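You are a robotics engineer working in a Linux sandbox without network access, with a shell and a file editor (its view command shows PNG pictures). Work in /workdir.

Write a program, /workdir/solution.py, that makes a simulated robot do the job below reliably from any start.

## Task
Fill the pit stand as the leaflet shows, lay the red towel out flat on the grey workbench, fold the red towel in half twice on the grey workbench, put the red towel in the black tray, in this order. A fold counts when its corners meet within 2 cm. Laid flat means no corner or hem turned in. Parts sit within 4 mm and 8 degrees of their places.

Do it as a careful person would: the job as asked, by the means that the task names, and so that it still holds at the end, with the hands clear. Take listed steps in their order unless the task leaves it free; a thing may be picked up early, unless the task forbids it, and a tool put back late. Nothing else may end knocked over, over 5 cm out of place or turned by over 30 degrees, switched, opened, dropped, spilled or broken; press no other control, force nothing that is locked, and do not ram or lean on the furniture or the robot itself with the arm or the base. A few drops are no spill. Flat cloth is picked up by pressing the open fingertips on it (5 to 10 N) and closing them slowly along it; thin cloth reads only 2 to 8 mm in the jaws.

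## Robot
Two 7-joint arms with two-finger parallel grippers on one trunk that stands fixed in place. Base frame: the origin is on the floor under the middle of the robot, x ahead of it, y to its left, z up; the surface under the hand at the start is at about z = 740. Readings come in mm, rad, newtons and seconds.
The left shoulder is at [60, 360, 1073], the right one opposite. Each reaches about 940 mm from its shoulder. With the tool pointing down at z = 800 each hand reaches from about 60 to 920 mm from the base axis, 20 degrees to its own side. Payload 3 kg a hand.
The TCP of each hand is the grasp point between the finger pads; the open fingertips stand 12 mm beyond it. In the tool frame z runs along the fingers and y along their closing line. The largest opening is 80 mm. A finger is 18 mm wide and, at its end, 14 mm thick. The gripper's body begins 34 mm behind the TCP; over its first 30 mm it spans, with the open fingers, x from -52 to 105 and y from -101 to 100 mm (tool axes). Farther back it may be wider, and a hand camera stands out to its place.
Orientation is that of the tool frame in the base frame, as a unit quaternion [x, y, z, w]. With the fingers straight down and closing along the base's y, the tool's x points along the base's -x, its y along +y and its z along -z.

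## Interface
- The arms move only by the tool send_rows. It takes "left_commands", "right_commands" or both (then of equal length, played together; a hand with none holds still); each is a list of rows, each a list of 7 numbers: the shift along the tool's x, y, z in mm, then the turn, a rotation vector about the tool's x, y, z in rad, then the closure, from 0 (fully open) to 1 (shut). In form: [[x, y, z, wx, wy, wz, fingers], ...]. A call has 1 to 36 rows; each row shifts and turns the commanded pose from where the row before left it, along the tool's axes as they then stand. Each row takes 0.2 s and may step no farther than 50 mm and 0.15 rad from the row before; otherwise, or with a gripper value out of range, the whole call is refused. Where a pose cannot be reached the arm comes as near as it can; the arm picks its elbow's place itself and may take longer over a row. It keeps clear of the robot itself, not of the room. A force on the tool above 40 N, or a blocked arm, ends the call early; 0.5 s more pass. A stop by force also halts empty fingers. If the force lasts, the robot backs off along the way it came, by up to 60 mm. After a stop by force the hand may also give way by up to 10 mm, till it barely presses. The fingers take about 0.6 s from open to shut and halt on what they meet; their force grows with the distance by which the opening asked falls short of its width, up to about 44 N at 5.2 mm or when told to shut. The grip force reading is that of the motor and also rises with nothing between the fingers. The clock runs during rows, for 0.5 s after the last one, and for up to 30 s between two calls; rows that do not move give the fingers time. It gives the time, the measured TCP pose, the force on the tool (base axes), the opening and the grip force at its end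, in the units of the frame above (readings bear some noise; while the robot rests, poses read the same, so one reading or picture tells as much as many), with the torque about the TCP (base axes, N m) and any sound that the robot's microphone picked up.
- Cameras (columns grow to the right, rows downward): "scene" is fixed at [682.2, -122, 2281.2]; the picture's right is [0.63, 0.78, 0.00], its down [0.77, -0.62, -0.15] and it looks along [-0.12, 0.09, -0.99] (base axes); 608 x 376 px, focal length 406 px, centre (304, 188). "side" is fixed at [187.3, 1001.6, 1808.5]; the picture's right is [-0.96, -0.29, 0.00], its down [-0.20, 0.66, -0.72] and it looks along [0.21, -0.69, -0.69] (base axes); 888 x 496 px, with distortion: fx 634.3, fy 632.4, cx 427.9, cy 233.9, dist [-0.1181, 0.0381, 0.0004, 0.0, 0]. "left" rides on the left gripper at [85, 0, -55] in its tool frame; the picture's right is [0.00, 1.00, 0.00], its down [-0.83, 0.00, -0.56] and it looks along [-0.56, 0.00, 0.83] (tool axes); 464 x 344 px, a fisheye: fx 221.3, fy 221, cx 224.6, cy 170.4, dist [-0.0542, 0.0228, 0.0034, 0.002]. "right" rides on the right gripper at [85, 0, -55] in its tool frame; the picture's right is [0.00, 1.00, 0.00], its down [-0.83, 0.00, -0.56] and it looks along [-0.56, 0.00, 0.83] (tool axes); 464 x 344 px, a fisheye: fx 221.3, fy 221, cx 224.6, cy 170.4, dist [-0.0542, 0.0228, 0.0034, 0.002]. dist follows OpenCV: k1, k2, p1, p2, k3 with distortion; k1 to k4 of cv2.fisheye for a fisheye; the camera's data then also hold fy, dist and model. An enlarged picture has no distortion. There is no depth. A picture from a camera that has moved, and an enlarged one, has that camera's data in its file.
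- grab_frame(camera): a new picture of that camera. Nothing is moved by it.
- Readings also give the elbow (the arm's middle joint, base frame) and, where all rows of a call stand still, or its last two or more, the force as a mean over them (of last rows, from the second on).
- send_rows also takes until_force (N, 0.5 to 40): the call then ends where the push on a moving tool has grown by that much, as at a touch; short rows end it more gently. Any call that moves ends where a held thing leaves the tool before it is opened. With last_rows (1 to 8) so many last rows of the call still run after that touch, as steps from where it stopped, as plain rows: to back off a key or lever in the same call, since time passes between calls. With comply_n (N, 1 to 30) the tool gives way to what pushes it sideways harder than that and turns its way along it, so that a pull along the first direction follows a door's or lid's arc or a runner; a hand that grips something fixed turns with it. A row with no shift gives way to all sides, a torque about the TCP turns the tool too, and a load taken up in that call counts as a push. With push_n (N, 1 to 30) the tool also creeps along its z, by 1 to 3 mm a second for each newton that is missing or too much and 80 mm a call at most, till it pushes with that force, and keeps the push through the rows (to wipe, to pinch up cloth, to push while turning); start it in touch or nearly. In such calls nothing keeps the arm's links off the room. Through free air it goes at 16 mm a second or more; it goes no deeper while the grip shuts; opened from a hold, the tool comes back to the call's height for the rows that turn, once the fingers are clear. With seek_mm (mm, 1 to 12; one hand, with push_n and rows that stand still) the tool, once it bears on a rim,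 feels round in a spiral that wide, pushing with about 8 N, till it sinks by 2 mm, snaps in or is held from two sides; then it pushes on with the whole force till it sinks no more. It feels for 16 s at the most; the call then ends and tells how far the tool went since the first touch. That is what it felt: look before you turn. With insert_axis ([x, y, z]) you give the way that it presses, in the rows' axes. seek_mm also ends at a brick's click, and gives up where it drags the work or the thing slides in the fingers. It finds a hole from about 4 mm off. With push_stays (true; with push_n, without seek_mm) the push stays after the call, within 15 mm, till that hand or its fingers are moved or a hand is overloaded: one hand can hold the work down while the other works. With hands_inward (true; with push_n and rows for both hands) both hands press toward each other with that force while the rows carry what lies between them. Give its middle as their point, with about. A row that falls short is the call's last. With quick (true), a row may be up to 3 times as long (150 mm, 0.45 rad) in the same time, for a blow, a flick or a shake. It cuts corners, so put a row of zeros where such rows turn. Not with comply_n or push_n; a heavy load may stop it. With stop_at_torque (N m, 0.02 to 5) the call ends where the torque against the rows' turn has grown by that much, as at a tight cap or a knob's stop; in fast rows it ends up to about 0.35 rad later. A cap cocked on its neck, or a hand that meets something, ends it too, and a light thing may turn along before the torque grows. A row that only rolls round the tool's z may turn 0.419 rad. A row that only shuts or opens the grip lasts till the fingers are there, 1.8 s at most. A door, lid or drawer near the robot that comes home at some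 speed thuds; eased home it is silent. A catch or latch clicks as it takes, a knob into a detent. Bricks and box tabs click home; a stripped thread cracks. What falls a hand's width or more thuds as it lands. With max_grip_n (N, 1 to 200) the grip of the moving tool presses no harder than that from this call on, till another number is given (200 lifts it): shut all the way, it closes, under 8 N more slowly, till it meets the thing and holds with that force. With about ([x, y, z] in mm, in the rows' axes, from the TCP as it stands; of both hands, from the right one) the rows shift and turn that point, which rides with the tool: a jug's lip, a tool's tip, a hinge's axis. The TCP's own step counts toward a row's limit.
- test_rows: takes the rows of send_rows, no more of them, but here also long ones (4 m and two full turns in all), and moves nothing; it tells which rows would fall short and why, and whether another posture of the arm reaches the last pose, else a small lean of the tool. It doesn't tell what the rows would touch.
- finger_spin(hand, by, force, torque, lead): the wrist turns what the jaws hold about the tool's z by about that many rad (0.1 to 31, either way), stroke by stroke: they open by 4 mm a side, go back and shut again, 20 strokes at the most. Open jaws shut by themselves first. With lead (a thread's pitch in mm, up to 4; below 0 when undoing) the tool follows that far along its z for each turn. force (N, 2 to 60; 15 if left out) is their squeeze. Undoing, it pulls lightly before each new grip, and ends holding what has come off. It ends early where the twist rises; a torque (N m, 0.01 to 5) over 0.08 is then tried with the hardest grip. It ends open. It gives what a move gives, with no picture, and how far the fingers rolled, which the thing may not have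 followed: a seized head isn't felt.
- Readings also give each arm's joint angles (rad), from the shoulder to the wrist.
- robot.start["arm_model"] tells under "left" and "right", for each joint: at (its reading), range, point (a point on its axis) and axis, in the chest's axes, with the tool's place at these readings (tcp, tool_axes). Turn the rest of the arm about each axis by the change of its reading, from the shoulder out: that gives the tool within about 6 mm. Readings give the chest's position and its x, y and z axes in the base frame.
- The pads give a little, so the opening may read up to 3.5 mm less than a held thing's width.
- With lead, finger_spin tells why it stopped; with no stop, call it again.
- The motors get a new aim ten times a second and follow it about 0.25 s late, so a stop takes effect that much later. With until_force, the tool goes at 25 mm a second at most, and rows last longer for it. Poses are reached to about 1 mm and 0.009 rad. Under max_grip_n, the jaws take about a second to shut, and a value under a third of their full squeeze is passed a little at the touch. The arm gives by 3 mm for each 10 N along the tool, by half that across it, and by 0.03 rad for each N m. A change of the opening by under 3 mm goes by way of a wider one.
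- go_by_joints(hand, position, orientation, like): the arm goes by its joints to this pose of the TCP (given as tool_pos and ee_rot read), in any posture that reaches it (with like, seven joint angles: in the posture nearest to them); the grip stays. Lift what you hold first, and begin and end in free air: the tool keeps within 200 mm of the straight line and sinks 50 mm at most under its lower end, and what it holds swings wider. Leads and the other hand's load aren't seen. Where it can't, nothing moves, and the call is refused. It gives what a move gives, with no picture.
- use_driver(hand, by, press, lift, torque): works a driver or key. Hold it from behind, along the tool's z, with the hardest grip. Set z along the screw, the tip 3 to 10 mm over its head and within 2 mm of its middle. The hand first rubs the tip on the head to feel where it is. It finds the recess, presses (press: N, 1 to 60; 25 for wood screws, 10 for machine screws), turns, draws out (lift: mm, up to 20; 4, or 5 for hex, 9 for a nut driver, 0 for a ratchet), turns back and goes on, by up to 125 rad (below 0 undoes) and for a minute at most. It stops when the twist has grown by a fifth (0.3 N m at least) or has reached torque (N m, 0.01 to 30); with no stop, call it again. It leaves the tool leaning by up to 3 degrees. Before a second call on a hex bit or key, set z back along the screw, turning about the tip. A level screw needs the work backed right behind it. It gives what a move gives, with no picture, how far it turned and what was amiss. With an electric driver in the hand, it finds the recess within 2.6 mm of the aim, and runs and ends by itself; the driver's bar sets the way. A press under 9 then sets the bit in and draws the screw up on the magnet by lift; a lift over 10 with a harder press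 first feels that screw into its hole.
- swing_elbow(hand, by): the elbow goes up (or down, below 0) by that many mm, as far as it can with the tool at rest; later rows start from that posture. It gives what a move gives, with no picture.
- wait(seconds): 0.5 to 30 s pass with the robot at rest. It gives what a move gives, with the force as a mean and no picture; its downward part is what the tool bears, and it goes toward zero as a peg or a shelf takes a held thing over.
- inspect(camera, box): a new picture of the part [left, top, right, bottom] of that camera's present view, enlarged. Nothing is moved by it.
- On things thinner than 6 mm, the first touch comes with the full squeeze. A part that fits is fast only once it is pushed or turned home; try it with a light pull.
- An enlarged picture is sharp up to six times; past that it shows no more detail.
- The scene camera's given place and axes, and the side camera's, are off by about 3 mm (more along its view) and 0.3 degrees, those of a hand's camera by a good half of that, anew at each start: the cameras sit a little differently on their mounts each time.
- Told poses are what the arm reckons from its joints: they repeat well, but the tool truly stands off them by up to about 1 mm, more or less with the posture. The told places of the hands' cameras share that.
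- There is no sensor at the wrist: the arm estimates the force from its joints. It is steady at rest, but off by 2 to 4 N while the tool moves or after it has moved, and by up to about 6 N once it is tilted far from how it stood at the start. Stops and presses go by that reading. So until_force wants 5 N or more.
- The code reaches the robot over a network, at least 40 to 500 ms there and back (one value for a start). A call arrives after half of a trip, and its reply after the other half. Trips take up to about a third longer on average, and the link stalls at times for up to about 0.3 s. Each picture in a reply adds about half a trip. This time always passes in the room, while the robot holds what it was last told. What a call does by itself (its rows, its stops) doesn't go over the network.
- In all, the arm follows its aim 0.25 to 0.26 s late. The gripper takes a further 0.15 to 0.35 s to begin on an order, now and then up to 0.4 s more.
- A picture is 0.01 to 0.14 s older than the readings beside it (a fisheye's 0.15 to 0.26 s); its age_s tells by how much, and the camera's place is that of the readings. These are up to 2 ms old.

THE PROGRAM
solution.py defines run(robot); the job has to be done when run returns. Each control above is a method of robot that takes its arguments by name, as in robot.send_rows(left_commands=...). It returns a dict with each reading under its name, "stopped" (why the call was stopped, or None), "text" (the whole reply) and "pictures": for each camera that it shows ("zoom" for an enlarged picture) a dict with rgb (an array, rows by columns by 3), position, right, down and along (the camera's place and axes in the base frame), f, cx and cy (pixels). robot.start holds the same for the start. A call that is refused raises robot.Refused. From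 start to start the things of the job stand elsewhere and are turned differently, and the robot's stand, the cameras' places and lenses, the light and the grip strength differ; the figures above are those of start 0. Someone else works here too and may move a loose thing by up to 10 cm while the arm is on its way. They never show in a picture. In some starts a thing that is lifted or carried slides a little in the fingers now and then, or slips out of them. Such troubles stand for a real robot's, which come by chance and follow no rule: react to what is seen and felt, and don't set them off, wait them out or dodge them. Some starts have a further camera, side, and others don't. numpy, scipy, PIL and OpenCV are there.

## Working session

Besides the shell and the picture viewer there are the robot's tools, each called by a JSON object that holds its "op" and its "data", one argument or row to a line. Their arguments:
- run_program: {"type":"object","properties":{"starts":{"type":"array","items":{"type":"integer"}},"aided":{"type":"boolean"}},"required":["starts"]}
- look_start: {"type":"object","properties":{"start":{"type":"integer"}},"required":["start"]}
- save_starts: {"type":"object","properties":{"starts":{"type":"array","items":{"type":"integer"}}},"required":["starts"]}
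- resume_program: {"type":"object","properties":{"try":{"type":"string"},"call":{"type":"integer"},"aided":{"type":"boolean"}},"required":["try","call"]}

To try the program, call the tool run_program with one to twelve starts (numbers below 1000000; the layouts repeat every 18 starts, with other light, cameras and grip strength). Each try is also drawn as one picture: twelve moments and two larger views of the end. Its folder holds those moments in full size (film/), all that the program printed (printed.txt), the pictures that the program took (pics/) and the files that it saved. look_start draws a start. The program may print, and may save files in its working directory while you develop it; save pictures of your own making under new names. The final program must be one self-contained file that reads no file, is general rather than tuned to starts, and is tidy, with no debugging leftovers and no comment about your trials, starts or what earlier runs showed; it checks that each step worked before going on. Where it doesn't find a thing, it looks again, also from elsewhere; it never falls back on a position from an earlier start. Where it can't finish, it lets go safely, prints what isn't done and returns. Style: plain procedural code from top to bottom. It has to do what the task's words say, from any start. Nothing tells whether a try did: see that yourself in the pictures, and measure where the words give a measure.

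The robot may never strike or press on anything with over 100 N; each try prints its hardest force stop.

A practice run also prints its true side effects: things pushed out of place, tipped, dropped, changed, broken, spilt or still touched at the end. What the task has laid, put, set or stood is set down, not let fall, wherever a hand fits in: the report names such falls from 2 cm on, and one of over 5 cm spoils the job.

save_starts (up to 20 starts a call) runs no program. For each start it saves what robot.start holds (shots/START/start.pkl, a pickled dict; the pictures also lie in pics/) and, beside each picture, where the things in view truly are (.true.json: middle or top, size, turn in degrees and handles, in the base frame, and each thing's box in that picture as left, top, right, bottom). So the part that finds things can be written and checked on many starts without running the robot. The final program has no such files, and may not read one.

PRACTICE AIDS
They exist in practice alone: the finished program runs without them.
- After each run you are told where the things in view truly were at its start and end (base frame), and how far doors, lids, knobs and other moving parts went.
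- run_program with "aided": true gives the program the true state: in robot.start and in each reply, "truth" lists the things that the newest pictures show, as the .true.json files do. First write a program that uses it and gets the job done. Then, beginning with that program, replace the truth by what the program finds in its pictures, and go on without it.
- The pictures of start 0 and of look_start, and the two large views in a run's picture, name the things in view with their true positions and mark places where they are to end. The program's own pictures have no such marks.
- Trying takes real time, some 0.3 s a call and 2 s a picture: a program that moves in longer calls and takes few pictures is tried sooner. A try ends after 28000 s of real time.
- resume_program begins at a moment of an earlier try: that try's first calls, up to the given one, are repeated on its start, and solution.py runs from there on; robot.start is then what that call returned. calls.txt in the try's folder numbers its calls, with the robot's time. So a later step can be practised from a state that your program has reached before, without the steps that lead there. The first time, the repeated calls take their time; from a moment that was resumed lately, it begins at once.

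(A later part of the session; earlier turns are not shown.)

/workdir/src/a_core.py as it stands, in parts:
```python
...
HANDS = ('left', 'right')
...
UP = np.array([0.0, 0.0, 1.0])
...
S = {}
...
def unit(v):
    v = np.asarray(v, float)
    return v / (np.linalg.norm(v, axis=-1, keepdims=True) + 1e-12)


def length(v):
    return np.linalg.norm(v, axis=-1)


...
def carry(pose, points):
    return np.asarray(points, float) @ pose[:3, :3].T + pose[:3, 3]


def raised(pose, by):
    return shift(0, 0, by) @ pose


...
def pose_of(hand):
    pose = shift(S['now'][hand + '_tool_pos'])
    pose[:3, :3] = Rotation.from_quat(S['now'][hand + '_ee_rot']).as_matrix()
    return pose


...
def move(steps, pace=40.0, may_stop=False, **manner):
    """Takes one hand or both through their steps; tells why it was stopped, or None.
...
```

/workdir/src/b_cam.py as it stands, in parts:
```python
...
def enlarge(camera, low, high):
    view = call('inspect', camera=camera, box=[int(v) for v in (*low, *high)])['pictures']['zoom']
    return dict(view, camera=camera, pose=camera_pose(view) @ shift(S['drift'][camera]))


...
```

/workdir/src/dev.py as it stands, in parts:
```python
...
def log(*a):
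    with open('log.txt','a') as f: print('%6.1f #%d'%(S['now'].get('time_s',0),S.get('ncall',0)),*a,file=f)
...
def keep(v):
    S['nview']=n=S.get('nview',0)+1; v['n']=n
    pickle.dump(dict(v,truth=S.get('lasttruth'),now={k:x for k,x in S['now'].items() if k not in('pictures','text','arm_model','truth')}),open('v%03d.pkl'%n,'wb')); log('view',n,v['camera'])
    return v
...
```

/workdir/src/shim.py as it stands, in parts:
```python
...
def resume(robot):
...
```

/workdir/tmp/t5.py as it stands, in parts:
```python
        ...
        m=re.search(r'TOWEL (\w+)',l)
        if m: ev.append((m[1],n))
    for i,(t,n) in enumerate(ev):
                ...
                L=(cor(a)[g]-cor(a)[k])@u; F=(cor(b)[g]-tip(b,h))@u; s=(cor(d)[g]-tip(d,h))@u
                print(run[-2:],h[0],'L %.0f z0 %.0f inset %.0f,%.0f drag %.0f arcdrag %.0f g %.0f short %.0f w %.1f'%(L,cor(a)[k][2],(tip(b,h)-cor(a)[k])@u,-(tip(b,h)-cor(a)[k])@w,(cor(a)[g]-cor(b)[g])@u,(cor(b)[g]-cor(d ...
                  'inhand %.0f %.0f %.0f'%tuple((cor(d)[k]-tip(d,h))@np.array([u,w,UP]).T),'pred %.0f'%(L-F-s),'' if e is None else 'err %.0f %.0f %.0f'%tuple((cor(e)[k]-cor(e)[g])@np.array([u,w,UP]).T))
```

```bash
cd /workdir && sed -i 's/|stopped|DONE/|blocked|above 40|DONE/' tmp/tl && sed -i "s/| grep -v 'view ' /| grep -vE 'view |size \\\\[ *-1[0-9][0-9]' /" tmp/tl && tmp/tl 025_start63 150 999 ; echo; tmp/tl 025_start50 120 1000
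```

```text
 165.0 #100 TOWEL seen 0.37 top 796.0 [[666,-287,743],[573,-346,743],[814,-394,744],[749,-175,744]] [110 139 183 228 245 246]
 165.0 #100 size [236.5 226.2] short 74
 165.0 #100 sheet 30,12 0 [-160 -150 5] 0 aside 150.0 room 101 hand 31
 174.7 #103 tray share right 0.91 [0.3 1.8 0 ]
 185.6 #110 tray share right 0.71 [ 4.3 0.8 -0 ]
 185.6 #110 tray slid [ 4.3 -149.2 -0 ]
 190.0 #121 TOWEL seen 0.37 top 796.0 [[666,-287,743],[573,-346,743],[814,-394,744],[749,-175,744]] [110 139 183 228 245 246]
 190.0 #121 size [236.5 226.4] short 73
 190.0 #121 pairs [2.8,[ 748,-176],[ 813,-393],5.2,[ 748,-176],[ 573,-344],6.0,[ 573,-344],[ 813,-393]]
 190.0 #121 drag [right] [-219.7 139.1 0 ]
 208.0 #129 pinched [right,90,0,759.1,4.4]
 220.1 #143 TOWEL seen 0.7 top 785.0 [[576,-249,743],[639,-393,743],[781,-141,748],[495,-31,743]] [157 232 233 289 306 390]
 220.1 #143 size [310.6 288.6] short 90
 220.1 #143 pairs [1.2,[495,-30],[ 781,-141],2.1,[ 781,-141],[ 640,-392],7.2,[495,-30],[ 640,-392]]
 220.1 #143 spread 1
 244.1 #156 pinched [left,90,0,754.7,5.9,right,-90,0,755.5,5.9]
 254.3 #159 pinched widths 4.8 5.2
 270.5 #176 TOWEL seen 0.93 top 757.0 [[621,56,743],[626,-261,747],[346,-261,744],[360,50,750]] [261 280 311 317 409 420]
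 270.5 #176 size [281.2 322.2] short 17
 270.5 #176 pairs [1.2,[360,50],[ 346,-260],2.1,[ 625,-260],[ 346,-260],2.1,[618,55],[ 625,-260]]
 270.5 #176 spread 1
 291.5 #187 pinched [left,-90,0,757.0,7.0,right,90,-8,756.2,0.0]
 299.8 #189 pinched [right,90,-8,756.5,5.5]
 310.9 #192 pinched widths 5.9 2.6
 331.5 #210 TOWEL seen 0.96 top 758.0 [[618,89,743],[668,-225,747],[379,-259,743],[352,46,747]] [269 291 306 318 416 422]
 331.5 #210 size [294.6 320.1] short 17
 331.5 #210 pairs [2.8,[352,45],[ 380,-259],2.9,[ 380,-259],[ 668,-224],3.1,[352,45],[617,87]]
 331.5 #210 spread 1
 352.6 #221 pinched [left,-90,0,756.5,5.2,right,90,0,756.5,2.2]
 364.6 #224 pinched widths 5.2 2.2
 380.6 #241 TOWEL seen 0.99 top 752.0 [[648,74,743],[664,-244,747],[372,-258,743],[361,48,750]] [288 292 306 318 421 432]
 380.6 #241 size [296.2 320.9] short 13
 380.6 #241 pairs [1.9,[646,72],[ 664,-242],2.3,[ 664,-242],[ 373,-258],3.2,[646,72],[361,48]]
 380.6 #241 spread 1
 405.0 #252 pinched [left,90,0,754.7,5.5,right,90,0,755.4,4.8]
 414.5 #255 pinched widths 5.2 4.8
 435.8 #272 TOWEL seen 0.92 top 765.0 [[358,48,752],[355,-262,752],[610,-265,743],[620,50,743]] [255 262 310 315 402 409]
 435.8 #272 size [280 325] short 8
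 435.8 #272 pairs [5.2,[358,48],[ 355,-262],5.4,[ 355,-262],[ 625,-265],5.4,[ 625,-265],[ 355,-262]]
 435.8 #272 spread 1
 458.0 #283 pinched [left,-90,0,754.8,4.1,right,90,0,756.9,3.0]
 469.1 #286 pinched widths 3.3 3.0
 486.4 #304 TOWEL seen 1.0 top 751.0 [[348,48,746],[353,-259,745],[640,-257,744],[639,62,743]] [287 291 307 319 422 430]
 486.4 #304 size [292.9 322.8] short 10
 514.4 #316 pinched [left,90,-8,755.4,5.9,right,-90,0,755.3,5.2]
 554.9 #344 TOWEL seen 0.53 top 763.0 [[342,34,743],[346,66,748],[638,73,747],[634,56,743]] [ 17 32 288 292 293 299]
 554.9 #344 size [302.8 166.3] short 6
 554.9 #344 size [9.9 4.9] short 6
 577.3 #355 pinched [left,-90,8,755.8,4.8,right,90,22,758.6,13.3]
 615.3 #381 TOWEL seen 0.28 top 779.0 [[617,46,762],[634,73,754],[631,70,743],[627,54,743]] [ 4 13 16 20 28 32]
 615.3 #381 size [155.6 162.6] short 13
 615.3 #381 size [9.2 1.2] short 13
 632.9 #388 pinched [right,-90,16,763.1,13.3]
 638.0 #391 tray share at rim 0.87
 656.8 #398 TOWEL seen 0.27 top 780.0 [[441,-380,765],[461,-354,763],[458,-348,752],[453,-358,747]] [ 7 9 11 25 33 36]
 656.8 #398 size [154.3 178.2] short 15
 656.8 #398 size [ 7.8 16.8] short 15
 656.8 #398 pairs [6.0,[ 317,-350],[ 308,-507],7.3,[ 462,-353],[ 308,-507],7.9,[ 317,-350],[ 462,-353]]
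 656.8 #398 drag [right] [ 98.8 240.5 0 ]
 672.1 #406 pinched [right,90,0,769.1,3.3]
 693.3 #422 TOWEL seen 0.27 top 808.0 [[526,-176,750],[535,-240,780],[521,-239,752],[520,-248,749]] [ 9 14 17 63 65 72]
 693.3 #422 size [195.2 167.8] short 30
 693.3 #422 pairs [4.5,[ 420,-130],[ 545,-239],5.0,[ 420,-130],[ 410,-340],5.6,[ 545,-239],[ 410,-340]]
 693.3 #422 spread 0
 709.3 #429 TROUBLE the towel is no longer where it was
 723.7 #444 TOWEL seen 0.27 top 808.0 [[526,-176,750],[535,-240,780],[521,-239,752],[520,-248,749]] [ 9 14 17 63 65 72]
 723.7 #444 size [195.1 170.3] short 30
 723.7 #444 pairs [4.8,[ 420,-130],[ 545,-239],5.4,[ 420,-130],[ 410,-340],6.8,[ 545,-239],[ 410,-340]]
 723.7 #444 spread 0
 739.3 #451 TROUBLE the towel is no longer where it was
 753.2 #466 TOWEL seen 0.27 top 808.0 [[526,-176,750],[535,-240,780],[521,-239,752],[520,-248,749]] [ 9 14 17 63 65 72]
 753.2 #466 size [194.9 167.1] short 30
 753.2 #466 pairs [4.9,[ 420,-130],[ 409,-340],5.0,[ 420,-130],[ 545,-239],6.5,[ 545,-239],[ 409,-340]]
 753.2 #466 spread 0
 769.7 #473 TROUBLE the towel is no longer where it was
 784.4 #488 TOWEL seen 0.27 top 808.0 [[526,-176,750],[535,-240,780],[521,-239,752],[520,-248,749]] [ 9 14 17 63 65 72]
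 784.4 #488 size [195.4 168.2] short 30
 784.4 #488 pairs [4.8,[ 420,-130],[ 410,-340],4.9,[ 420,-130],[ 545,-239],6.2,[ 545,-239],[ 410,-340]]
 784.4 #488 spread 0
 800.7 #495 TROUBLE the towel is no longer where it was
 803.6 #498 TROUBLE go_by_joints was refused: it found no way there; nothing moved
 814.0 #511 TOWEL seen 0.27 top 808.0 [[526,-176,750],[535,-240,780],[521,-239,752],[520,-248,749]] [ 9 14 17 63 65 72]
 814.0 #511 size [195.2 170.4] short 31
 814.0 #511 pairs [5.1,[ 420,-130],[ 409,-340],5.2,[ 420,-130],[ 545,-239],6.4,[ 545,-239],[ 409,-340]]
 814.0 #511 spread 0
 830.7 #518 TROUBLE the towel is no longer where it was
 845.3 #533 TOWEL seen 0.27 top 808.0 [[526,-176,750],[535,-240,780],[521,-239,752],[520,-248,749]] [ 9 14 17 63 65 72]
 845.3 #533 size [195.1 168.5] short 30
 845.3 #533 pairs [5.3,[ 420,-131],[ 410,-340],5.4,[ 420,-131],[ 545,-240],6.4,[ 545,-240],[ 410,-340]]
 845.3 #533 spread 0
 860.2 #540 TROUBLE the towel is no longer where it was
 874.8 #559 TOWEL seen 0.27 top 808.0 [[526,-176,750],[535,-240,780],[521,-239,752],[520,-248,749]] [ 9 14 17 63 65 72]
 874.8 #559 size [198.3 216.6] short 56
 874.8 #559 pairs [4.7,[ 417,-142],[ 422,-378],6.1,[ 417,-142],[ 562,-305],7.5,[ 562,-305],[ 422,-378]]
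 874.8 #559 spread 1
 891.6 #566 TROUBLE the towel is no longer where it was

 139.9 #64 TOWEL seen 0.34 top 798.0 [[670,-287,743],[573,-337,743],[789,-418,743],[758,-196,745]] [109 127 177 224 231 233]
 139.9 #64 size [217.4 224.5] short 72
 139.9 #64 sheet 30,12 0 [-205 -140 5] 0 aside 90.0 room 58 hand 37
 152.3 #67 tray share right 0.83 [-0.2 5.6 -0 ]
 164.6 #74 tray share right 0.62 [4.3 0.7 0 ]
 164.6 #74 tray slid [ 4.3 -89.3 0 ]
 169.4 #82 TOWEL seen 0.34 top 798.0 [[670,-287,743],[573,-337,743],[789,-418,743],[758,-196,745]] [109 127 177 224 231 233]
 169.4 #82 size [217.4 224.4] short 72
 169.4 #82 pairs [2.6,[ 759,-198],[ 789,-420],5.3,[ 759,-198],[ 574,-339],6.2,[ 574,-339],[ 789,-420]]
 169.4 #82 drag [right] [-208.9 154.7 0 ]
 193.1 #90 pinched [right,90,0,761.8,0.0]
 200.0 #92 pinched [right,90,0,761.0,4.4]
 216.0 #105 TOWEL seen 0.69 top 788.0 [[556,-246,743],[625,-395,743],[797,-165,744],[513,-39,752]] [164 211 254 287 311 373]
 216.0 #105 size [313 282.4] short 86
 216.0 #105 pairs [1.7,[516,-40],[ 797,-167],3.9,[ 797,-167],[ 625,-395],6.3,[516,-40],[ 625,-395]]
 216.0 #105 spread 1
 246.8 #118 pinched [left,90,8,755.2,5.4,right,-90,-8,756.4,6.3]
 257.7 #121 pinched widths 5.0 5.0
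 275.0 #135 TOWEL seen 0.91 top 758.0 [[575,104,749],[573,-213,746],[314,-213,743],[307,96,752]] [259 268 309 317 408 411]
 275.0 #135 size [272.6 324 ] short 8
 275.0 #135 pairs [1.1,[307,96],[ 314,-213],2.1,[576,104],[307,96],2.1,[576,104],[ 574,-213]]
 275.0 #135 spread 1
 299.1 #146 pinched [left,-90,8,757.7,5.8,right,90,-16,757.7,3.3]
 310.6 #149 pinched widths 5.7 3.0
 328.7 #164 TOWEL seen 0.96 top 756.0 [[569,137,749],[622,-177,746],[331,-210,749],[299,93,752]] [274 293 305 318 421 421]
 328.7 #164 size [296.3 324 ] short 13
 328.7 #164 pairs [1.7,[346,105],[ 331,-211],2.2,[570,136],[ 622,-176],2.5,[570,136],[346,105]]
 328.7 #164 spread 1
 355.2 #176 pinched [left,-90,0,754.6,5.0,right,90,-8,755.5,3.5]
 366.5 #179 pinched widths 4.8 3.3
 385.5 #183 >> send_rows stopped in row 3 right hand: the arm was blocked forearm on something outside; the commanded pose is now the measured one
 385.5 #183 TROUBLE stopped in row 3 right hand: the arm was blocked forearm on something outside; the commanded pose is now the measured one
 386.7 #184 >> send_rows stopped in row 2 right hand: the arm was blocked forearm on something outside; the commanded pose is now the measured one
 386.7 #184 TROUBLE stopped in row 2 right hand: the arm was blocked forearm on something outside; the commanded pose is now the measured one
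 388.7 #185 >> send_rows stopped in row 1 right hand: the arm was blocked forearm on something outside; the commanded pose is now the measured one
 388.7 #185 TROUBLE stopped in row 1 right hand: the arm was blocked forearm on something outside; the commanded pose is now the measured one
 390.7 #186 >> send_rows stopped in row 1 right hand: the arm was blocked forearm on something outside; the commanded pose is now the measured one
 390.7 #186 TROUBLE stopped in row 1 right hand: the arm was blocked forearm on something outside; the commanded pose is now the measured one
 402.7 #198 TOWEL seen 0.89 top 768.0 [[506,154,749],[586,-154,746],[307,-202,746],[268,99,749]] [244 283 304 318 406 408]
 402.7 #198 size [284.4 325.1] short 23
 402.7 #198 pairs [2.6,[505,153],[268,99],3.3,[268,99],[505,153],3.5,[268,99],[ 308,-203]]
 402.7 #198 spread 1
 402.7 #198 TROUBLE the right arm has no clear way
 402.7 #204 TOWEL seen 0.89 top 768.0 [[506,154,749],[586,-154,746],[307,-202,746],[268,99,749]] [244 283 304 318 406 408]
 402.7 #204 size [284.4 324.9] short 23
 402.7 #204 pairs [2.6,[268,98],[505,153],2.7,[505,153],[ 585,-154],4.3,[505,153],[268,98]]
 402.7 #204 spread 1
 439.6 #217 pinched [left,90,-8,755.5,6.2,right,90,-24,757.2,5.0]
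 450.1 #220 pinched widths 4.8 4.7
 467.2 #234 TOWEL seen 0.91 top 767.0 [[313,100,751],[314,-210,753],[561,-215,743],[564,95,743]] [247 251 310 310 394 401]
 467.2 #234 size [277.9 327 ] short 10
 467.2 #234 pairs [3.3,[312,100],[ 313,-211],4.1,[579,103],[312,100],5.7,[312,100],[579,103]]
 467.2 #234 spread 1
 492.3 #245 pinched [left,-90,22,756.8,5.2,right,90,-24,756.9,5.0]
 504.1 #248 pinched widths 5.1 4.5
 534.7 #262 TOWEL seen 0.95 top 756.0 [[310,102,747],[296,-207,747],[581,-209,743],[582,109,743]] [272 285 309 318 413 426]
 534.7 #262 size [289.9 323 ] short 13
 534.7 #262 pairs [3.4,[581,108],[ 581,-209],4.0,[ 296,-207],[ 581,-209],4.1,[581,108],[310,102]]
 534.7 #262 spread 1
 561.6 #275 pinched [left,-90,-24,756.8,5.2,right,-90,-8,755.6,5.7]
 572.0 #278 pinched widths 4.8 5.0
 592.0 #293 TOWEL seen 0.91 top 765.0 [[573,105,743],[568,-208,743],[316,-212,749],[316,99,756]] [252 257 311 313 397 408]
 592.0 #293 size [277.5 326.6] short 9
 592.0 #293 pairs [6.2,[316,100],[581,109],6.9,[316,100],[ 315,-213],7.5,[ 315,-213],[ 583,-212]]
 592.0 #293 spread 1
 620.7 #306 pinched [left,90,0,754.5,6.0,right,-90,22,757.0,4.2]
 632.0 #309 pinched widths 5.1 3.9
 655.1 #323 TOWEL seen 0.98 top 756.0 [[271,-196,747],[581,-231,748],[623,61,743],[311,80,753]] [279 295 312 313 412 436]
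 655.1 #323 size [322.2 304.3] short 18
 655.1 #323 pairs [4.0,[ 582,-231],[ 271,-197],5.2,[621,60],[311,80],6.5,[311,80],[ 271,-197]]
 655.1 #323 spread 1
 681.8 #334 pinched [left,90,-24,756.5,6.0,right,90,0,754.9,6.7]
 694.5 #337 pinched widths 4.4 4.8
 710.0 #351 TOWEL seen 1.0 top 749.0 [[588,-218,745],[583,100,748],[290,93,743],[293,-217,744]] [293 295 310 318 430 431]
 710.0 #351 size [300.4 321 ] short 5
 740.3 #365 pinched [left,90,0,755.0,6.4,right,-90,-8,755.2,5.5]
 778.1 #391 TOWEL seen 0.54 top 760.0 [[589,111,748],[586,86,743],[290,81,743],[297,114,747]] [ 25 34 290 292 296 301]
 778.1 #391 size [304.6 173.1] short 7
 778.1 #391 size [ 4.2 12.6] short 7
 804.0 #402 pinched [left,-90,22,757.0,2.9,right,-90,-16,757.2,12.4]
 834.9 #427 TOWEL seen 0.29 top 777.0 [[589,108,743],[585,83,743],[577,77,763],[592,105,749]] [ 4 10 23 25 32 33]
 834.9 #427 size [155 167.9] short 9
 834.9 #427 size [4.8 7.4] short 9
 834.9 #427 pairs [1.0,[587,101],[580,-60],1.5,[587,101],[440,-56],2.8,[446,107],[580,-60]]
 834.9 #427 spread 0
 863.9 #440 pinched [left,90,16,763.2,0.0,right,-90,22,767.8,4.8]
 871.2 #442 pinched [left,90,16,762.8,5.9]
 881.2 #445 pinched widths 4.5 4.8
 901.1 #459 TOWEL seen 0.51 top 782.0 [[583,28,743],[556,-32,743],[289,-10,753],[364,26,749]] [ 66 83 201 219 268 296]
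 901.1 #459 size [305.8 176.8] short 47
 901.1 #459 pairs [2.1,[582,26],[287,-11],3.2,[329,24],[582,26],3.3,[287,-11],[582,26]]
 901.1 #459 spread 1
 928.6 #472 pinched [left,-90,16,756.2,5.4,right,90,-8,755.4,6.2]
 940.6 #475 pinched widths 4.5 4.8
 948.7 #479 >> send_rows stopped in row 3 right hand: the arm was blocked forearm on something outside; the commanded pose is now the measured one
 948.7 #479 TROUBLE stopped in row 3 right hand: the arm was blocked forearm on something outside; the commanded pose is now the measured one
 950.6 #480 >> send_rows stopped in row 2 right hand: the arm was blocked forearm on something outside; the commanded pose is now the measured one
 950.6 #480 TROUBLE stopped in row 2 right hand: the arm was blocked forearm on something outside; the commanded pose is now the measured one
 952.7 #481 >> send_rows stopped in row 1 right hand: the arm was blocked forearm on something outside; the commanded pose is now the measured one
 952.7 #481 TROUBLE stopped in row 1 right hand: the arm was blocked forearm on something outside; the commanded pose is now the measured one
```

```bash
cd /workdir && tmp/tl 025_start40 150 1500 | grep -vE "pairs|pinched w|tray share" | cut -c1-150 | head -70
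```

```text
 168.2 #87 TOWEL seen 0.36 top 798.0 [[715,-350,743],[627,-408,743],[859,-451,744],[787,-225,744]] [105 144 176 236 237 243]
 168.2 #87 size [231.3 226 ] short 68
 168.2 #87 sheet 30,12 0 [-205 -130 5] 0 aside 80.0 room 58 hand 34
 190.2 #97 tray slid [ 5 -79.7 0 ]
 194.9 #105 TOWEL seen 0.36 top 798.0 [[715,-350,743],[627,-408,743],[859,-451,744],[787,-225,744]] [105 144 176 236 237 243]
 194.9 #105 size [231.3 226.3] short 68
 194.9 #105 drag [right] [-221 136.9 0 ]
 212.7 #113 pinched [right,90,0,757.2,0.0]
 220.1 #115 pinched [right,90,0,757.2,5.1]
 232.9 #126 TOWEL seen 0.79 top 779.0 [[617,-305,743],[730,-441,743],[811,-160,745],[514,-82,745]] [177 242 246 292 307 419]
 232.9 #126 size [314.8 293.8] short 88
 232.9 #126 drag [right] [-242.7 93.2 0 ]
 251.0 #134 pinched [right,-90,8,756.9,3.7]
 263.3 #145 TOWEL seen 0.53 top 781.0 [[612,-299,743],[747,-227,743],[529,-58,760],[491,-77,748]] [ 42 153 253 255 276 297]
 263.3 #145 size [215 306.7] short 49
 263.3 #145 spread 1
 289.8 #158 pinched [left,90,0,760.3,9.2,right,-90,0,756.7,4.8]
 317.6 #175 TOWEL seen 0.88 top 778.0 [[665,-273,748],[370,-279,756],[375,7,755],[632,20,743]] [257 286 295 295 398 403]
 317.6 #175 size [299.1 300.9] short 29
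 317.6 #175 spread 1
 339.7 #186 pinched [left,-90,0,755.7,6.1,right,90,0,759.6,3.1]
 370.0 #203 TOWEL seen 0.85 top 774.0 [[684,-230,748],[381,-280,753],[353,-4,743],[588,50,743]] [241 277 296 307 390 401]
 370.0 #203 size [306.8 301.9] short 47
 370.0 #203 spread 1
 392.7 #214 pinched [left,-90,8,754.9,7.8,right,90,0,758.9,3.1]
 431.5 #231 TOWEL seen 0.81 top 778.0 [[685,-211,748],[378,-280,754],[362,4,743],[563,52,743]] [207 284 290 315 380 388]
 431.5 #231 size [315.8 288.7] short 50
 431.5 #231 spread 1
 462.7 #245 pinched [left,-90,8,756.4,6.1,right,-90,-16,757.7,5.1]
 490.6 #262 TOWEL seen 0.94 top 757.0 [[363,-291,746],[358,18,745],[632,31,743],[637,-285,743]] [274 274 309 316 412 420]
 490.6 #262 size [282.4 319.8] short 8
 490.6 #262 spread 1
 511.2 #273 pinched [left,-90,8,757.2,7.1,right,90,-8,757.2,4.8]
 543.3 #290 TOWEL seen 0.98 top 754.0 [[367,-298,745],[348,14,746],[639,26,743],[649,-287,743]] [282 291 313 313 423 426]
 543.3 #290 size [293.1 319.4] short 8
 569.3 #302 pinched [left,-90,8,756.0,6.5,right,-90,-8,756.8,6.8]
 596.8 #326 TOWEL seen 0.53 top 758.0 [[357,28,753],[350,4,743],[647,2,743],[650,24,754]] [ 22 25 291 293 297 301]
 596.8 #326 size [299.5 167 ] short 6
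 596.8 #326 size [6.4 7.3] short 6
 619.9 #337 pinched [left,-90,8,756.6,11.9,right,90,22,758.3,11.6]
 659.3 #360 TOWEL seen 0.28 top 786.0 [[650,23,753],[633,-3,768],[643,-2,743],[646,22,747]] [ 4 10 24 26 28 31]
 659.3 #360 size [154.9 165 ] short 11
 659.3 #360 size [8.3 5.3] short 11
 675.0 #366 pinched [right,-90,0,762.1,15.0]
 695.7 #376 TOWEL seen 0.27 top 786.0 [[502,-399,760],[480,-420,771],[496,-418,747],[499,-398,754]] [ 3 16 20 20 29 30]
 695.7 #376 size [157.8 172.4] short 9
 695.7 #376 size [11.2 12.7] short 9
 695.7 #376 drag [right] [-23.7 258.9 0 ]
 709.4 #382 pinched [right,90,0,769.9,3.1]
 720.6 #399 TOWEL seen 0.27 top 801.0 [[535,-314,757],[416,-172,756],[523,-329,747],[534,-311,752]] [ 3 19 21 182 185 190]
 720.6 #399 size [142.6 286.8] short 46
 720.6 #399 drag [right] [-62.6 252.3 0 ]
 733.7 #403 TROUBLE stopped in row 6 right hand: the force on the tool passed its limit at 43 N the readings are from after the stop; the commanded po
 757.9 #430 TOWEL seen 0.27 top 800.0 [[537,-314,757],[416,-172,756],[524,-329,747],[535,-311,752]] [ 4 20 21 183 187 191]
 757.9 #430 size [163 283] short 50
 757.9 #430 drag [right] [-57.4 253.6 0 ]
 766.3 #433 TROUBLE the towel is no longer where it was
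 777.3 #448 TOWEL seen 0.27 top 800.0 [[537,-314,757],[416,-172,756],[524,-329,747],[535,-311,752]] [ 4 20 21 183 187 191]
 777.3 #448 size [143.1 287.3] short 47
 777.3 #448 drag [right] [-64.5 251.9 0 ]
 790.1 #452 TROUBLE stopped in row 6 right hand: the force on the tool passed its limit at 40 N the readings are from after the stop; the commanded po
 794.8 #466 TOWEL seen 0.27 top 800.0 [[538,-311,757],[416,-172,755],[526,-326,747],[537,-308,752]] [ 3 19 21 182 185 189]
 794.8 #466 size [143.5 285.8] short 47
 794.8 #466 drag [right] [-65.4 251.7 0 ]
 813.7 #472 pinched [right,90,0,764.3,10.5]
 826.6 #483 TOWEL seen 0.35 top 805.0 [[447,-32,765],[366,-101,748],[497,-273,784],[433,-40,748]] [ 16 91 106 216 242 246]
 826.6 #483 size [200.3 220.5] short 39
 826.6 #483 spread 0
 850.7 #494 pinched [left,-90,16,764.4,4.4,right,90,16,760.6,3.1]
 887.5 #515 TOWEL seen 0.56 top 796.0 [[494,28,743],[455,-172,743],[536,-286,796],[625,-146,746]] [140 166 172 204 218 317]
```

```bash
cd /workdir && tmp/tl 025_start41 150 1000 | grep -vE "pairs|pinched w|tray share" | cut -c1-150 | head -42; tmp/vl 025_start63 | cut -c1-700
```

```text
 184.1 #104 TOWEL seen 0.37 top 798.0 [[669,-256,743],[577,-317,743],[793,-378,743],[739,-134,744]] [110 141 174 224 244 250]
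 184.1 #104 size [224.6 236.4] short 65
 184.1 #104 sheet 30,12 0 [-205 -140 5] 0 aside 150.0 room 58 hand 29
 206.8 #114 tray slid [ -0.8 -149.4 0 ]
 211.2 #125 TOWEL seen 0.37 top 798.0 [[669,-256,743],[577,-317,743],[793,-378,743],[739,-134,744]] [110 141 174 224 244 250]
 211.2 #125 size [223.8 236.4] short 64
 211.2 #125 spread 1
 239.7 #139 pinched [left,90,22,756.8,4.9,right,90,0,755.2,7.0]
 277.5 #162 TOWEL seen 0.92 top 762.0 [[605,59,747],[595,-258,746],[329,-253,746],[339,54,753]] [266 266 307 317 404 417]
 277.5 #162 size [276.1 321.2] short 9
 277.5 #162 spread 1
 301.6 #173 pinched [left,90,0,759.6,2.7,right,-90,-8,755.5,6.8]
 332.0 #194 TOWEL seen 1.0 top 752.0 [[355,55,745],[332,-252,751],[622,-281,743],[650,34,744]] [291 296 308 316 428 429]
 332.0 #194 size [300 320.8] short 7
 358.9 #206 pinched [left,-90,8,756.3,4.8,right,-90,0,755.0,5.1]
 393.3 #232 TOWEL seen 0.53 top 760.0 [[364,58,743],[368,78,757],[658,45,749],[655,18,743]] [ 20 27 292 293 294 294]
 393.3 #232 size [300.1 169 ] short 4
 393.3 #232 size [0.1 8.6] short 4
 415.0 #243 pinched [left,-90,22,757.3,5.3,right,90,8,758.9,6.6]
 441.1 #269 TOWEL seen 0.29 top 791.0 [[462,-76,746],[654,28,753],[650,42,746],[646,16,743]] [ 14 15 26 206 218 222]
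 441.1 #269 size [172.3 167 ] short 23
 441.1 #269 size [22.4 6.6] short 23
 441.1 #269 spread 0
 465.8 #280 pinched [left,90,22,764.8,4.2,right,-90,22,769.4,3.4]
 498.1 #302 TOWEL seen 0.56 top 781.0 [[607,-115,754],[322,-38,774],[508,19,743],[718,-2,753]] [158 167 195 211 295 398]
 498.1 #302 size [394 186.6] short 52
 498.1 #302 spread 1
 520.7 #313 pinched [left,-90,0,755.5,5.8,right,90,8,756.6,3.1]
 547.7 #333 TOWEL seen 0.64 top 770.0 [[603,-72,743],[375,-270,750],[425,-42,743],[439,121,747]] [164 181 233 253 302 396]
 547.7 #333 size [302.8 297.9] short 108
 547.7 #333 spread 1
 571.4 #344 pinched [left,90,0,755.7,2.4,right,90,-8,755.3,5.8]
 600.2 #364 TOWEL seen 1.0 top 750.0 [[324,-242,748],[632,-275,743],[661,21,743],[348,49,748]] [292 297 310 314 427 431]
 600.2 #364 size [319.3 300.1] short 6
 626.3 #376 pinched [left,-90,8,757.3,4.4,right,-90,0,754.8,4.8]
 651.8 #402 TOWEL seen 0.52 top 757.0 [[355,48,751],[665,11,757],[663,10,743],[349,43,744]] [ 2 8 310 312 316 318]
 651.8 #402 size [322.3 150.9] short 5
 651.8 #402 size [2.9 0.8] short 5
 673.1 #413 pinched [left,-90,16,757.8,9.9,right,-90,-24,759.7,12.2]
 701.8 #439 TOWEL seen 0.28 top 775.0 [[680,9,749],[654,16,750],[652,13,743],[662,6,775]] [ 4 12 13 18 27 28]
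 701.8 #439 size [173.9 149.4] short 9
 701.8 #439 size [14.3 -0.6] short 9
1l 2r 3s 4l 5l 6l 7l 8l 9l 10l 11l 12s 13l 14l 15l 16l 17l 18l 19l 20s [seen] 21r 22r 23s [seen] 24r 25r 26s [seen] 27l 28r 29l 30r 31s [seen] 32l 33r 34l 35r 36s [seen] 37l 38r 39l 40r 41s [seen] 42l 43r 44l 45r 46s [seen] 47l 48r 49l 50r 51s [seen] 52l 53r 54l 55r 56r [pinched] 57l [early] 58l 59r 60r [mid] 61r [end] 62s [seen] 63l 64r 65l 66r 67l [pinched] 68l [early] 69l 70r 71r [mid] 72r [end] 73s [seen] 74r 75r 76r [held] 77r [at] 78r [seen] 79r 80r 81s [seen] 82l 83r 84s [seen] 85l 86r 87s [seen] 88l 89r 90s [seen] 91l 92r 93s [seen] 94l 95r 96s [seen] 97l 98r 99s 100s [seen] 101l 102r 
```

```bash
cd /workdir && sed -i "s/        if m: ev.append((m\[1\],n))/        if m and m[1]!='early': ev.append((m[1],n))/" tmp/t5.py && sed -i "s/print(run\[-2:\],h\[0\],/print(run[-2:],n,h[0],/" tmp/t5.py && python3 tmp/t5.py 025 | cut -c1-140; echo; python3 tmp/t5.py 021 | cut -c1-140 | head -14
```

```text
38 37 l L 312 z0 744 inset 15,18 drag 10 arcdrag -1 g 25 short 33 w 4.9 inhand -2 16 -0 pred -8 err 26 -9 8
38 37 r L 319 z0 746 inset 20,16 drag 18 arcdrag 2 g 38 short 32 w 5.9 inhand -1 13 6 pred 6 err 21 3 0
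38 48 l L 296 z0 745 inset 25,-4 drag 7 arcdrag 0 g 32 short 41 w 6.1 inhand -96 -104 10 pred -10 err -137 -99 31
38 48 r L 296 z0 745 inset 21,-122 drag 7 arcdrag 0 g 28 short 42 w 12.1 inhand -96 -25 10 pred -14 err -137 99 31
39 31 l L 312 z0 745 inset 16,17 drag 9 arcdrag -0 g 26 short 32 w 4.7 inhand -1 15 -0 pred -7 err 30 -13 -2
39 31 r L 319 z0 747 inset 19,14 drag 29 arcdrag 1 g 48 short 32 w 4.3 inhand -0 12 9 pred 16 err 28 10 0
39 42 l L 286 z0 744 inset 19,12 drag 2 arcdrag 1 g 21 short 37 w 3.2 inhand -1 13 -5 pred -16 err 3 25 11
39 42 r L 296 z0 746 inset 26,-116 drag 2 arcdrag 1 g 28 short 37 w 8.6 inhand -82 -30 7 pred -8 err -120 87 28
40 66 l L 313 z0 745 inset 16,19 drag 14 arcdrag -2 g 30 short 35 w 6.5 inhand -2 19 1 pred -5 err 24 -8 10
40 66 r L 313 z0 743 inset 17,15 drag 16 arcdrag 7 g 33 short 34 w 6.8 inhand -1 15 2 pred -1 err 22 4 11
40 77 l L 297 z0 743 inset 25,-3 drag 4 arcdrag 0 g 29 short 40 w 11.9 inhand -6 -5 -4 pred -11 err -10 -1 25
40 77 r L 297 z0 743 inset 25,-125 drag 4 arcdrag 0 g 29 short 40 w 11.6 inhand -6 -121 -4 pred -10 err -10 1 25
41 43 l L 308 z0 751 inset 17,19 drag 4 arcdrag -6 g 20 short 39 w 4.8 inhand -1 20 -1 pred -18 err 20 -2 14
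41 43 r L 316 z0 743 inset 18,18 drag 14 arcdrag 1 g 32 short 35 w 5.1 inhand -2 18 3 pred -3 err 27 1 6
41 54 l L 294 z0 743 inset 17,6 drag 8 arcdrag 1 g 25 short 44 w 5.3 inhand -126 -118 -23 pred -19 err -170 -116 3
41 54 r L 294 z0 743 inset 16,-123 drag 8 arcdrag 1 g 24 short 43 w 6.6 inhand -127 -5 -23 pred -19 err -170 116 3
41 80 l L 292 z0 748 inset 16,17 drag 5 arcdrag 1 g 21 short 32 w 4.4 inhand -1 14 6 pred -11 err 5 -6 7
41 80 r L 297 z0 743 inset 20,17 drag 9 arcdrag 4 g 29 short 31 w 4.8 inhand -1 17 0 pred -2 err 1 2 14
41 91 l L 318 z0 744 inset 23,17 drag 7 arcdrag 6 g 30 short 41 w 9.9 inhand -2 16 -5 pred -11 err 9 -9 25
41 91 r L 316 z0 744 inset 19,-125 drag 7 arcdrag 4 g 26 short 42 w 12.2 inhand -2 -123 -5 pred -16 err 11 6 32
41 130 l L 287 z0 756 inset 16,21 drag 16 arcdrag -1 g 32 short 32 w 5.3 inhand -1 19 8 pred -1 err 26 -3 2
41 130 r L 296 z0 743 inset 19,17 drag 16 arcdrag 7 g 35 short 28 w 7.7 inhand -2 18 3 pred 7 err 21 3 6
41 141 l L 317 z0 743 inset 19,-7 drag 10 arcdrag 1 g 30 short 42 w 4.8 inhand -105 -101 3 pred -12 err -140 -99 26
41 141 r L 317 z0 743 inset 17,-114 drag 10 arcdrag 1 g 28 short 39 w 5.4 inhand -107 -19 3 pred -11 err -140 99 26
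41 210 l L 294 z0 759 inset 14,20 drag 27 arcdrag -6 g 41 short 39 w 4.4 inhand -21 17 -2 pred 2 err 28 7 0
41 210 r L 296 z0 743 inset 19,18 drag 14 arcdrag 0 g 33 short 35 w 6.1 inhand -2 18 -0 pred -2 err 34 -9 0
41 221 l L 305 z0 743 inset 11,-8 drag 5 arcdrag 0 g 16 short 46 w 4.8 inhand -9 -16 -2 pred -30 err -38 -24 25
41 221 r L 311 z0 743 inset 11,-114 drag 2 arcdrag 0 g 13 short 36 w 2.7 inhand -26 -102 -3 pred -23 err -46 -9 23
41 242 l L 287 z0 747 inset 16,17 drag 1 arcdrag -3 g 17 short 38 w 6.5 inhand 1 16 -5 pred -21 err 2 -7 10
41 242 r L 296 z0 743 inset 19,18 drag 16 arcdrag 8 g 35 short 27 w 6.1 inhand -2 18 3 pred 8 err 5 3 16
41 253 l L 312 z0 753 inset 11,22 drag 11 arcdrag 2 g 22 short 40 w 13.6 inhand -6 20 9 pred -18 err 4 0 7
41 253 r L 317 z0 743 inset 21,-119 drag 11 arcdrag 1 g 32 short 33 w 4.1 inhand -12 -118 -7 pred -1 err -14 3 33
50 69 l L 310 z0 744 inset 17,19 drag 13 arcdrag 0 g 30 short 33 w 6.4 inhand -2 19 5 pred -3 err 33 -7 4
50 69 r L 318 z0 745 inset 19,16 drag 16 arcdrag -1 g 35 short 34 w 5.5 inhand -2 16 3 pred 1 err 25 3 5
50 80 l L 290 z0 747 inset 20,14 drag 1 arcdrag 0 g 20 short 41 w 2.9 inhand -1 13 6 pred -21 err 5 23 6
50 80 r L 296 z0 743 inset 21,-120 drag 1 arcdrag 0 g 22 short 44 w 12.4 inhand -64 -92 -1 pred -22 err -8 6 20
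63 56 l L 307 z0 745 inset 15,17 drag 12 arcdrag 0 g 27 short 34 w 5.9 inhand -2 17 3 pred -8 err 32 -5 5
63 56 r L 319 z0 744 inset 19,15 drag 13 arcdrag -7 g 32 short 41 w 5.2 inhand -1 15 1 pred -10 err 17 4 4
63 67 l L 293 z0 743 inset 24,-10 drag 7 arcdrag 0 g 32 short 37 w 4.8 inhand -59 -23 3 pred -6 err -11 -7 19
63 67 r L 293 z0 743 inset 13,-114 drag 7 arcdrag 0 g 20 short 42 w 13.3 inhand -54 -98 4 pred -22 err -11 7 19

20 42 l L 309 z0 747 inset 17,16 drag 12 arcdrag 6 g 29 short 32 w 5.1 inhand -1 14 4 pred -3 err -2 -3 24
20 42 r L 312 z0 743 inset 17,15 drag 10 arcdrag 5 g 27 short 27 w 4.1 inhand -1 14 0 pred 0 err 6 -2 15
21 38 l L 287 z0 756 inset 17,20 drag 16 arcdrag -0 g 33 short 32 w 5.3 inhand -2 13 5 pred 0 err 13 3 3
21 38 r L 294 z0 746 inset 16,13 drag 1 arcdrag 1 g 17 short 33 w 2.4 inhand 0 12 -3 pred -16 err 1 -11 6
22 45 l L 252 z0 751 inset 16,17 drag 0 arcdrag 0 g 17 short -4 w 2.6 inhand -1 17 10 pred 21 err 20 -1 24
22 45 r L 273 z0 743 inset 20,15 drag 15 arcdrag -1 g 35 short 9 w 3.0 inhand 1 7 13 pred 26 err 22 -8 19
22 55 l L 298 z0 743 inset 15,93 drag 9 arcdrag 9 g 24 short 23 w 10.2 inhand -5 82 -3 pred 1 
22 55 r L 292 z0 743 inset 22,11 drag 8 arcdrag 13 g 31 short 13 w 10.4 inhand -6 13 -3 pred 18 
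23 38 l L 291 z0 753 inset 16,20 drag 11 arcdrag 0 g 27 short 31 w 3.0 inhand -0 13 22 pred -4 err 0 2 7
23 38 r L 291 z0 743 inset 15,13 drag 12 arcdrag 9 g 27 short 26 w 4.0 inhand -0 13 2 pred 1 err 7 -3 10
23 48 l L 317 z0 743 inset 23,127 drag 15 arcdrag 1 g 38 short 9 w 3.0 inhand -125 -2 19 pred 29 
23 48 r L 314 z0 743 inset 21,-20 drag 21 arcdrag 2 g 42 short 24 w 4.3 inhand -102 101 20 pred 18 
32 36 l L 309 z0 743 inset 19,15 drag 11 arcdrag 4 g 30 short 21 w 6.6 inhand -1 13 3 pred 8 err 8 -5 19
32 36 r L 311 z0 754 inset 16,16 drag 3 arcdrag 3 g 19 short 30 w 7.4 inhand 0 14 16 pred -10 err -3 -0 5
```

```bash
cd /workdir && for r in 38 39 40 41 50 63; do echo -n "$r: "; grep -E "TOWEL (end|pinched)" runs/025_start$r/log.txt | awk '{printf "%s%s ", $2, substr($4,1,1)}'; echo; done; sed -n '203,208p' runs/025_start38/calls.txt | cut -c1-100; ls runs/025_start38/S*.pkl
cat > src/x3.py <<'E'
def run(robot):
    resume(robot)
    def tips(h): return carry(pose_of(h),(0,0,12))
    T={h:tips(h) for h in HANDS}; u=unit(np.cross(UP,T['right']-T['left'])); K={}
    def st(tag):
        keep(enlarge('right',(90,50),(360,290))); c=np.array(S['truth']['red towel']['own_corners']); s=''
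        for h in HANDS:
            if h not in K: K[h]=np.argsort(length(c-T[h]))[:2]
            s+=' %s top %.0f,%.0f z%.0f goal %.0f'%(h[0],(c[K[h][0]]-T[h])@u,(c[K[h][0]]-c[K[h][1]])@np.cross(UP,u),c[K[h][0]][2]-740,(c[K[h][1]]-T[h])@u)
        log('ST',tag,s)
    st('held')
    for w in (12,25,44):
        move({h:[w-6.,w-3.,w+0.] for h in HANDS}); st(w)
    for up in (8,10,40):
        move({h:[raised(pose_of(h),up)] for h in HANDS},pace=8.); st('up%d'%up)
E
./mk a_core b_cam c_fit d_scene e_stand f_cloth g_towel dev shim x3
```

```text
38: #196p #204e #238p #246e 
39: #129p #137e #165p #173e 
40: #303p #311e #338p #346e 
41: #207p #215e #244p #252e #377p #385e #414p #422e #632p #640e #669p #677e #1084p #1092e #1121p #1129e #1224p #1232e #1262p #1270e 
50: #366p #374e #403p #411e 
63: #317p #325e #356p #364e 
203 276.7 s send_rows
204 276.8 s inspect
205 279.0 s send_rows
206 281.1 s send_rows
207 282.3 s send_rows
208 283.5 s send_rows
runs/025_start38/S110.pkl
runs/025_start38/S133.pkl
runs/025_start38/S165.pkl
runs/025_start38/S206.pkl
runs/025_start38/S248.pkl
runs/025_start38/S278.pkl
runs/025_start38/S291.pkl
runs/025_start38/S60.pkl
runs/025_start38/S85.pkl
```

{"op": "resume_program", "data": {
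  "try": "025_start38",
  "call": 204,
  "aided": true
}}

```text
start 38: the program ran to its end; ended at 287 s after 18 calls; force stops 0; side effects: none; picture: runs/026_start38/film.png
truly, at the start (base frame, mm): pit stand middle [446.0, 336.0, 751.0], turned -101.0 degrees; red oil tube middle [754.0, 160.0, 779.0], turned -25.0 degrees; yellow oil tube middle [591.0, 508.0, 779.0], turned -92.0 degrees; green oil tube middle [744.0, 327.0, 779.0], turned 42.0 degrees; hard case battery middle [530.0, 484.0, 769.0], turned -163.0 degrees; hard case battery middle [687.0, 141.0, 769.0], turned -6.0 degrees; purple nut driver middle [596.0, 290.0, 754.0], turned -90.0 degrees; orange nut driver middle [596.0, 386.0, 754.0], turned -90.0 degrees; teal nut driver middle [596.0, 194.0, 754.0], turned -90.0 degrees; pink nut driver middle [596.0, 338.0, 754.0], turned -90.0 degrees; silver nut driver middle [596.0, 242.0, 754.0], turned -90.0 degrees; red towel middle [778.0, -360.0, 759.0], its own corners [[755.0, -336.0, 743.0], [670.0, -404.0, 743.0], [888.0, -458.0, 744.0], [825.0, -216.0, 744.0]], 38% lying open; grey workbench top [770.0, 40.0, 740.0], turned 90.0 degrees; towel tray top [489.0, -333.0, 744.0], turned -89.0 degrees; pit kit board middle [630.0, 290.0, 743.0], turned -90.0 degrees; black tray middle [489.0, -333.0, 755.0], turned -89.0 degrees
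truly, at the end (base frame, mm): pit stand middle [446.0, 336.0, 751.0], turned -101.0 degrees; red oil tube middle [486.0, 407.0, 784.0], turned 61.0 degrees; yellow oil tube middle [591.0, 508.0, 779.0], turned -92.0 degrees; green oil tube middle [744.0, 327.0, 779.0], turned 42.0 degrees; hard case battery middle [530.0, 484.0, 769.0], turned -163.0 degrees; hard case battery middle [463.0, 286.0, 774.0], turned 79.0 degrees; purple nut driver middle [596.0, 290.0, 754.0], turned -90.0 degrees; orange nut driver middle [596.0, 386.0, 754.0], turned -90.0 degrees; teal nut driver middle [596.0, 194.0, 754.0], turned -90.0 degrees; pink nut driver middle [596.0, 338.0, 754.0], turned -90.0 degrees; silver nut driver middle [596.0, 242.0, 754.0], turned -90.0 degrees; red towel middle [536.0, 22.0, 746.0], its own corners [[684.0, 80.0, 743.0], [686.0, 101.0, 743.0], [396.0, 113.0, 753.0], [387.0, 86.0, 745.0]], 52% lying open; grey workbench top [770.0, 40.0, 740.0], turned 90.0 degrees; pit kit board middle [630.0, 290.0, 743.0], turned -90.0 degrees; pit stand leaflet middle [909.0, 214.0, 873.0], turned -82.0 degrees; black tray middle [490.0, -372.0, 755.0], turned -88.0 degrees
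```

{"op": "resume_program", "data": {
  "try": "025_start39",
  "call": 137,
  "aided": true
}}

```text
start 39: the program ran to its end; ended at 247 s after 18 calls; force stops 0; side effects: towel tray was pushed out of place; picture: runs/027_start39/film.png
truly, at the start (base frame, mm): pit stand middle [326.0, 386.0, 751.0], turned -86.0 degrees; red oil tube middle [520.0, 205.0, 779.0], turned -15.0 degrees; yellow oil tube middle [646.0, 307.0, 779.0], turned 105.0 degrees; green oil tube middle [576.0, 413.0, 785.0], turned -38.0 degrees; hard case battery middle [683.0, 374.0, 769.0], turned 145.0 degrees; hard case battery middle [410.0, 178.0, 769.0], turned -75.0 degrees; purple nut driver middle [496.0, 340.0, 754.0], turned -90.0 degrees; orange nut driver middle [496.0, 436.0, 754.0], turned -90.0 degrees; teal nut driver middle [496.0, 244.0, 754.0], turned -90.0 degrees; pink nut driver middle [496.0, 388.0, 754.0], turned -90.0 degrees; silver nut driver middle [496.0, 292.0, 754.0], turned -90.0 degrees; red towel middle [699.0, -229.0, 759.0], its own corners [[665.0, -208.0, 743.0], [618.0, -326.0, 743.0], [835.0, -288.0, 744.0], [668.0, -76.0, 744.0]], 42% lying open; grey workbench top [670.0, 90.0, 740.0], turned 90.0 degrees; towel tray top [393.0, -282.0, 744.0], turned -96.0 degrees; pit kit board middle [530.0, 340.0, 743.0], turned -90.0 degrees; orange t-shirt middle [670.0, 584.0, 775.0], its own corners (two of the hem, then the upper outer ends) [[675.0, 665.0, 742.0], [693.0, 589.0, 741.0], [572.0, 568.0, 741.0], [743.0, 645.0, 743.0]], the middle of its top edge [618.0, 492.0, 742.0], 17% lying open
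truly, at the end (base frame, mm): pit stand middle [326.0, 386.0, 751.0], turned -86.0 degrees; red oil tube middle [346.0, 466.0, 784.0], turned -85.0 degrees; yellow oil tube middle [646.0, 307.0, 779.0], turned 105.0 degrees; green oil tube middle [576.0, 413.0, 785.0], turned -38.0 degrees; hard case battery middle [683.0, 374.0, 769.0], turned 145.0 degrees; hard case battery middle [358.0, 304.0, 774.0], turned -86.0 degrees; purple nut driver middle [496.0, 340.0, 754.0], turned -90.0 degrees; orange nut driver middle [496.0, 436.0, 754.0], turned -90.0 degrees; teal nut driver middle [496.0, 244.0, 754.0], turned -90.0 degrees; pink nut driver middle [496.0, 388.0, 754.0], turned -90.0 degrees; silver nut driver middle [496.0, 292.0, 754.0], turned -90.0 degrees; red towel middle [464.0, 36.0, 748.0], its own corners [[608.0, 99.0, 745.0], [612.0, 36.0, 761.0], [323.0, 57.0, 759.0], [314.0, 102.0, 749.0]], 46% lying open; grey workbench top [670.0, 90.0, 740.0], turned 90.0 degrees; towel tray top [394.0, -352.0, 744.0], turned -95.0 degrees; pit kit board middle [530.0, 340.0, 743.0], turned -90.0 degrees; pit stand leaflet middle [840.0, 264.0, 873.0], turned -95.0 degrees
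```

```bash
cd /workdir && for r in $(ls -d runs/02[67]*); do echo $r; grep " ST " $r/log.txt; done
```

```text
runs/026_start38
 277.9 #1 ST held  l top -2,-7 z15 goal 32 r top -0,1 z23 goal 32
 280.6 #3 ST 12  l top -2,-11 z13 goal 32 r top -3,1 z27 goal 33
 282.1 #5 ST 25  l top -9,-11 z15 goal 32 r top -9,10 z34 goal 32
 283.7 #7 ST 44  l top -18,-11 z17 goal 32 r top 25,16 z48 goal 32
 284.5 #9 ST up8  l top -18,-11 z17 goal 32 r top 20,7 z51 goal 33
 285.7 #11 ST up10  l top -18,-11 z17 goal 32 r top 17,8 z51 goal 33
 287.4 #13 ST up40  l top 60,-8 z11 goal 32 r top 54,-2 z3 goal 33
runs/027_start39
 235.2 #1 ST held  l top -2,-8 z15 goal 30 r top 1,2 z25 goal 33
 239.4 #3 ST 12  l top -3,-12 z14 goal 29 r top -1,-1 z32 goal 35
 241.2 #5 ST 25  l top -2,-12 z14 goal 30 r top -8,-4 z32 goal 36
 243.0 #7 ST 44  l top -15,-10 z19 goal 29 r top -17,-5 z32 goal 36
 244.0 #9 ST up8  l top -15,-10 z19 goal 29 r top -17,-4 z39 goal 36
 245.2 #11 ST up10  l top -15,-10 z19 goal 29 r top -17,-2 z42 goal 36
 247.0 #13 ST up40  l top -15,-10 z19 goal 29 r top -27,-6 z21 goal 36
```

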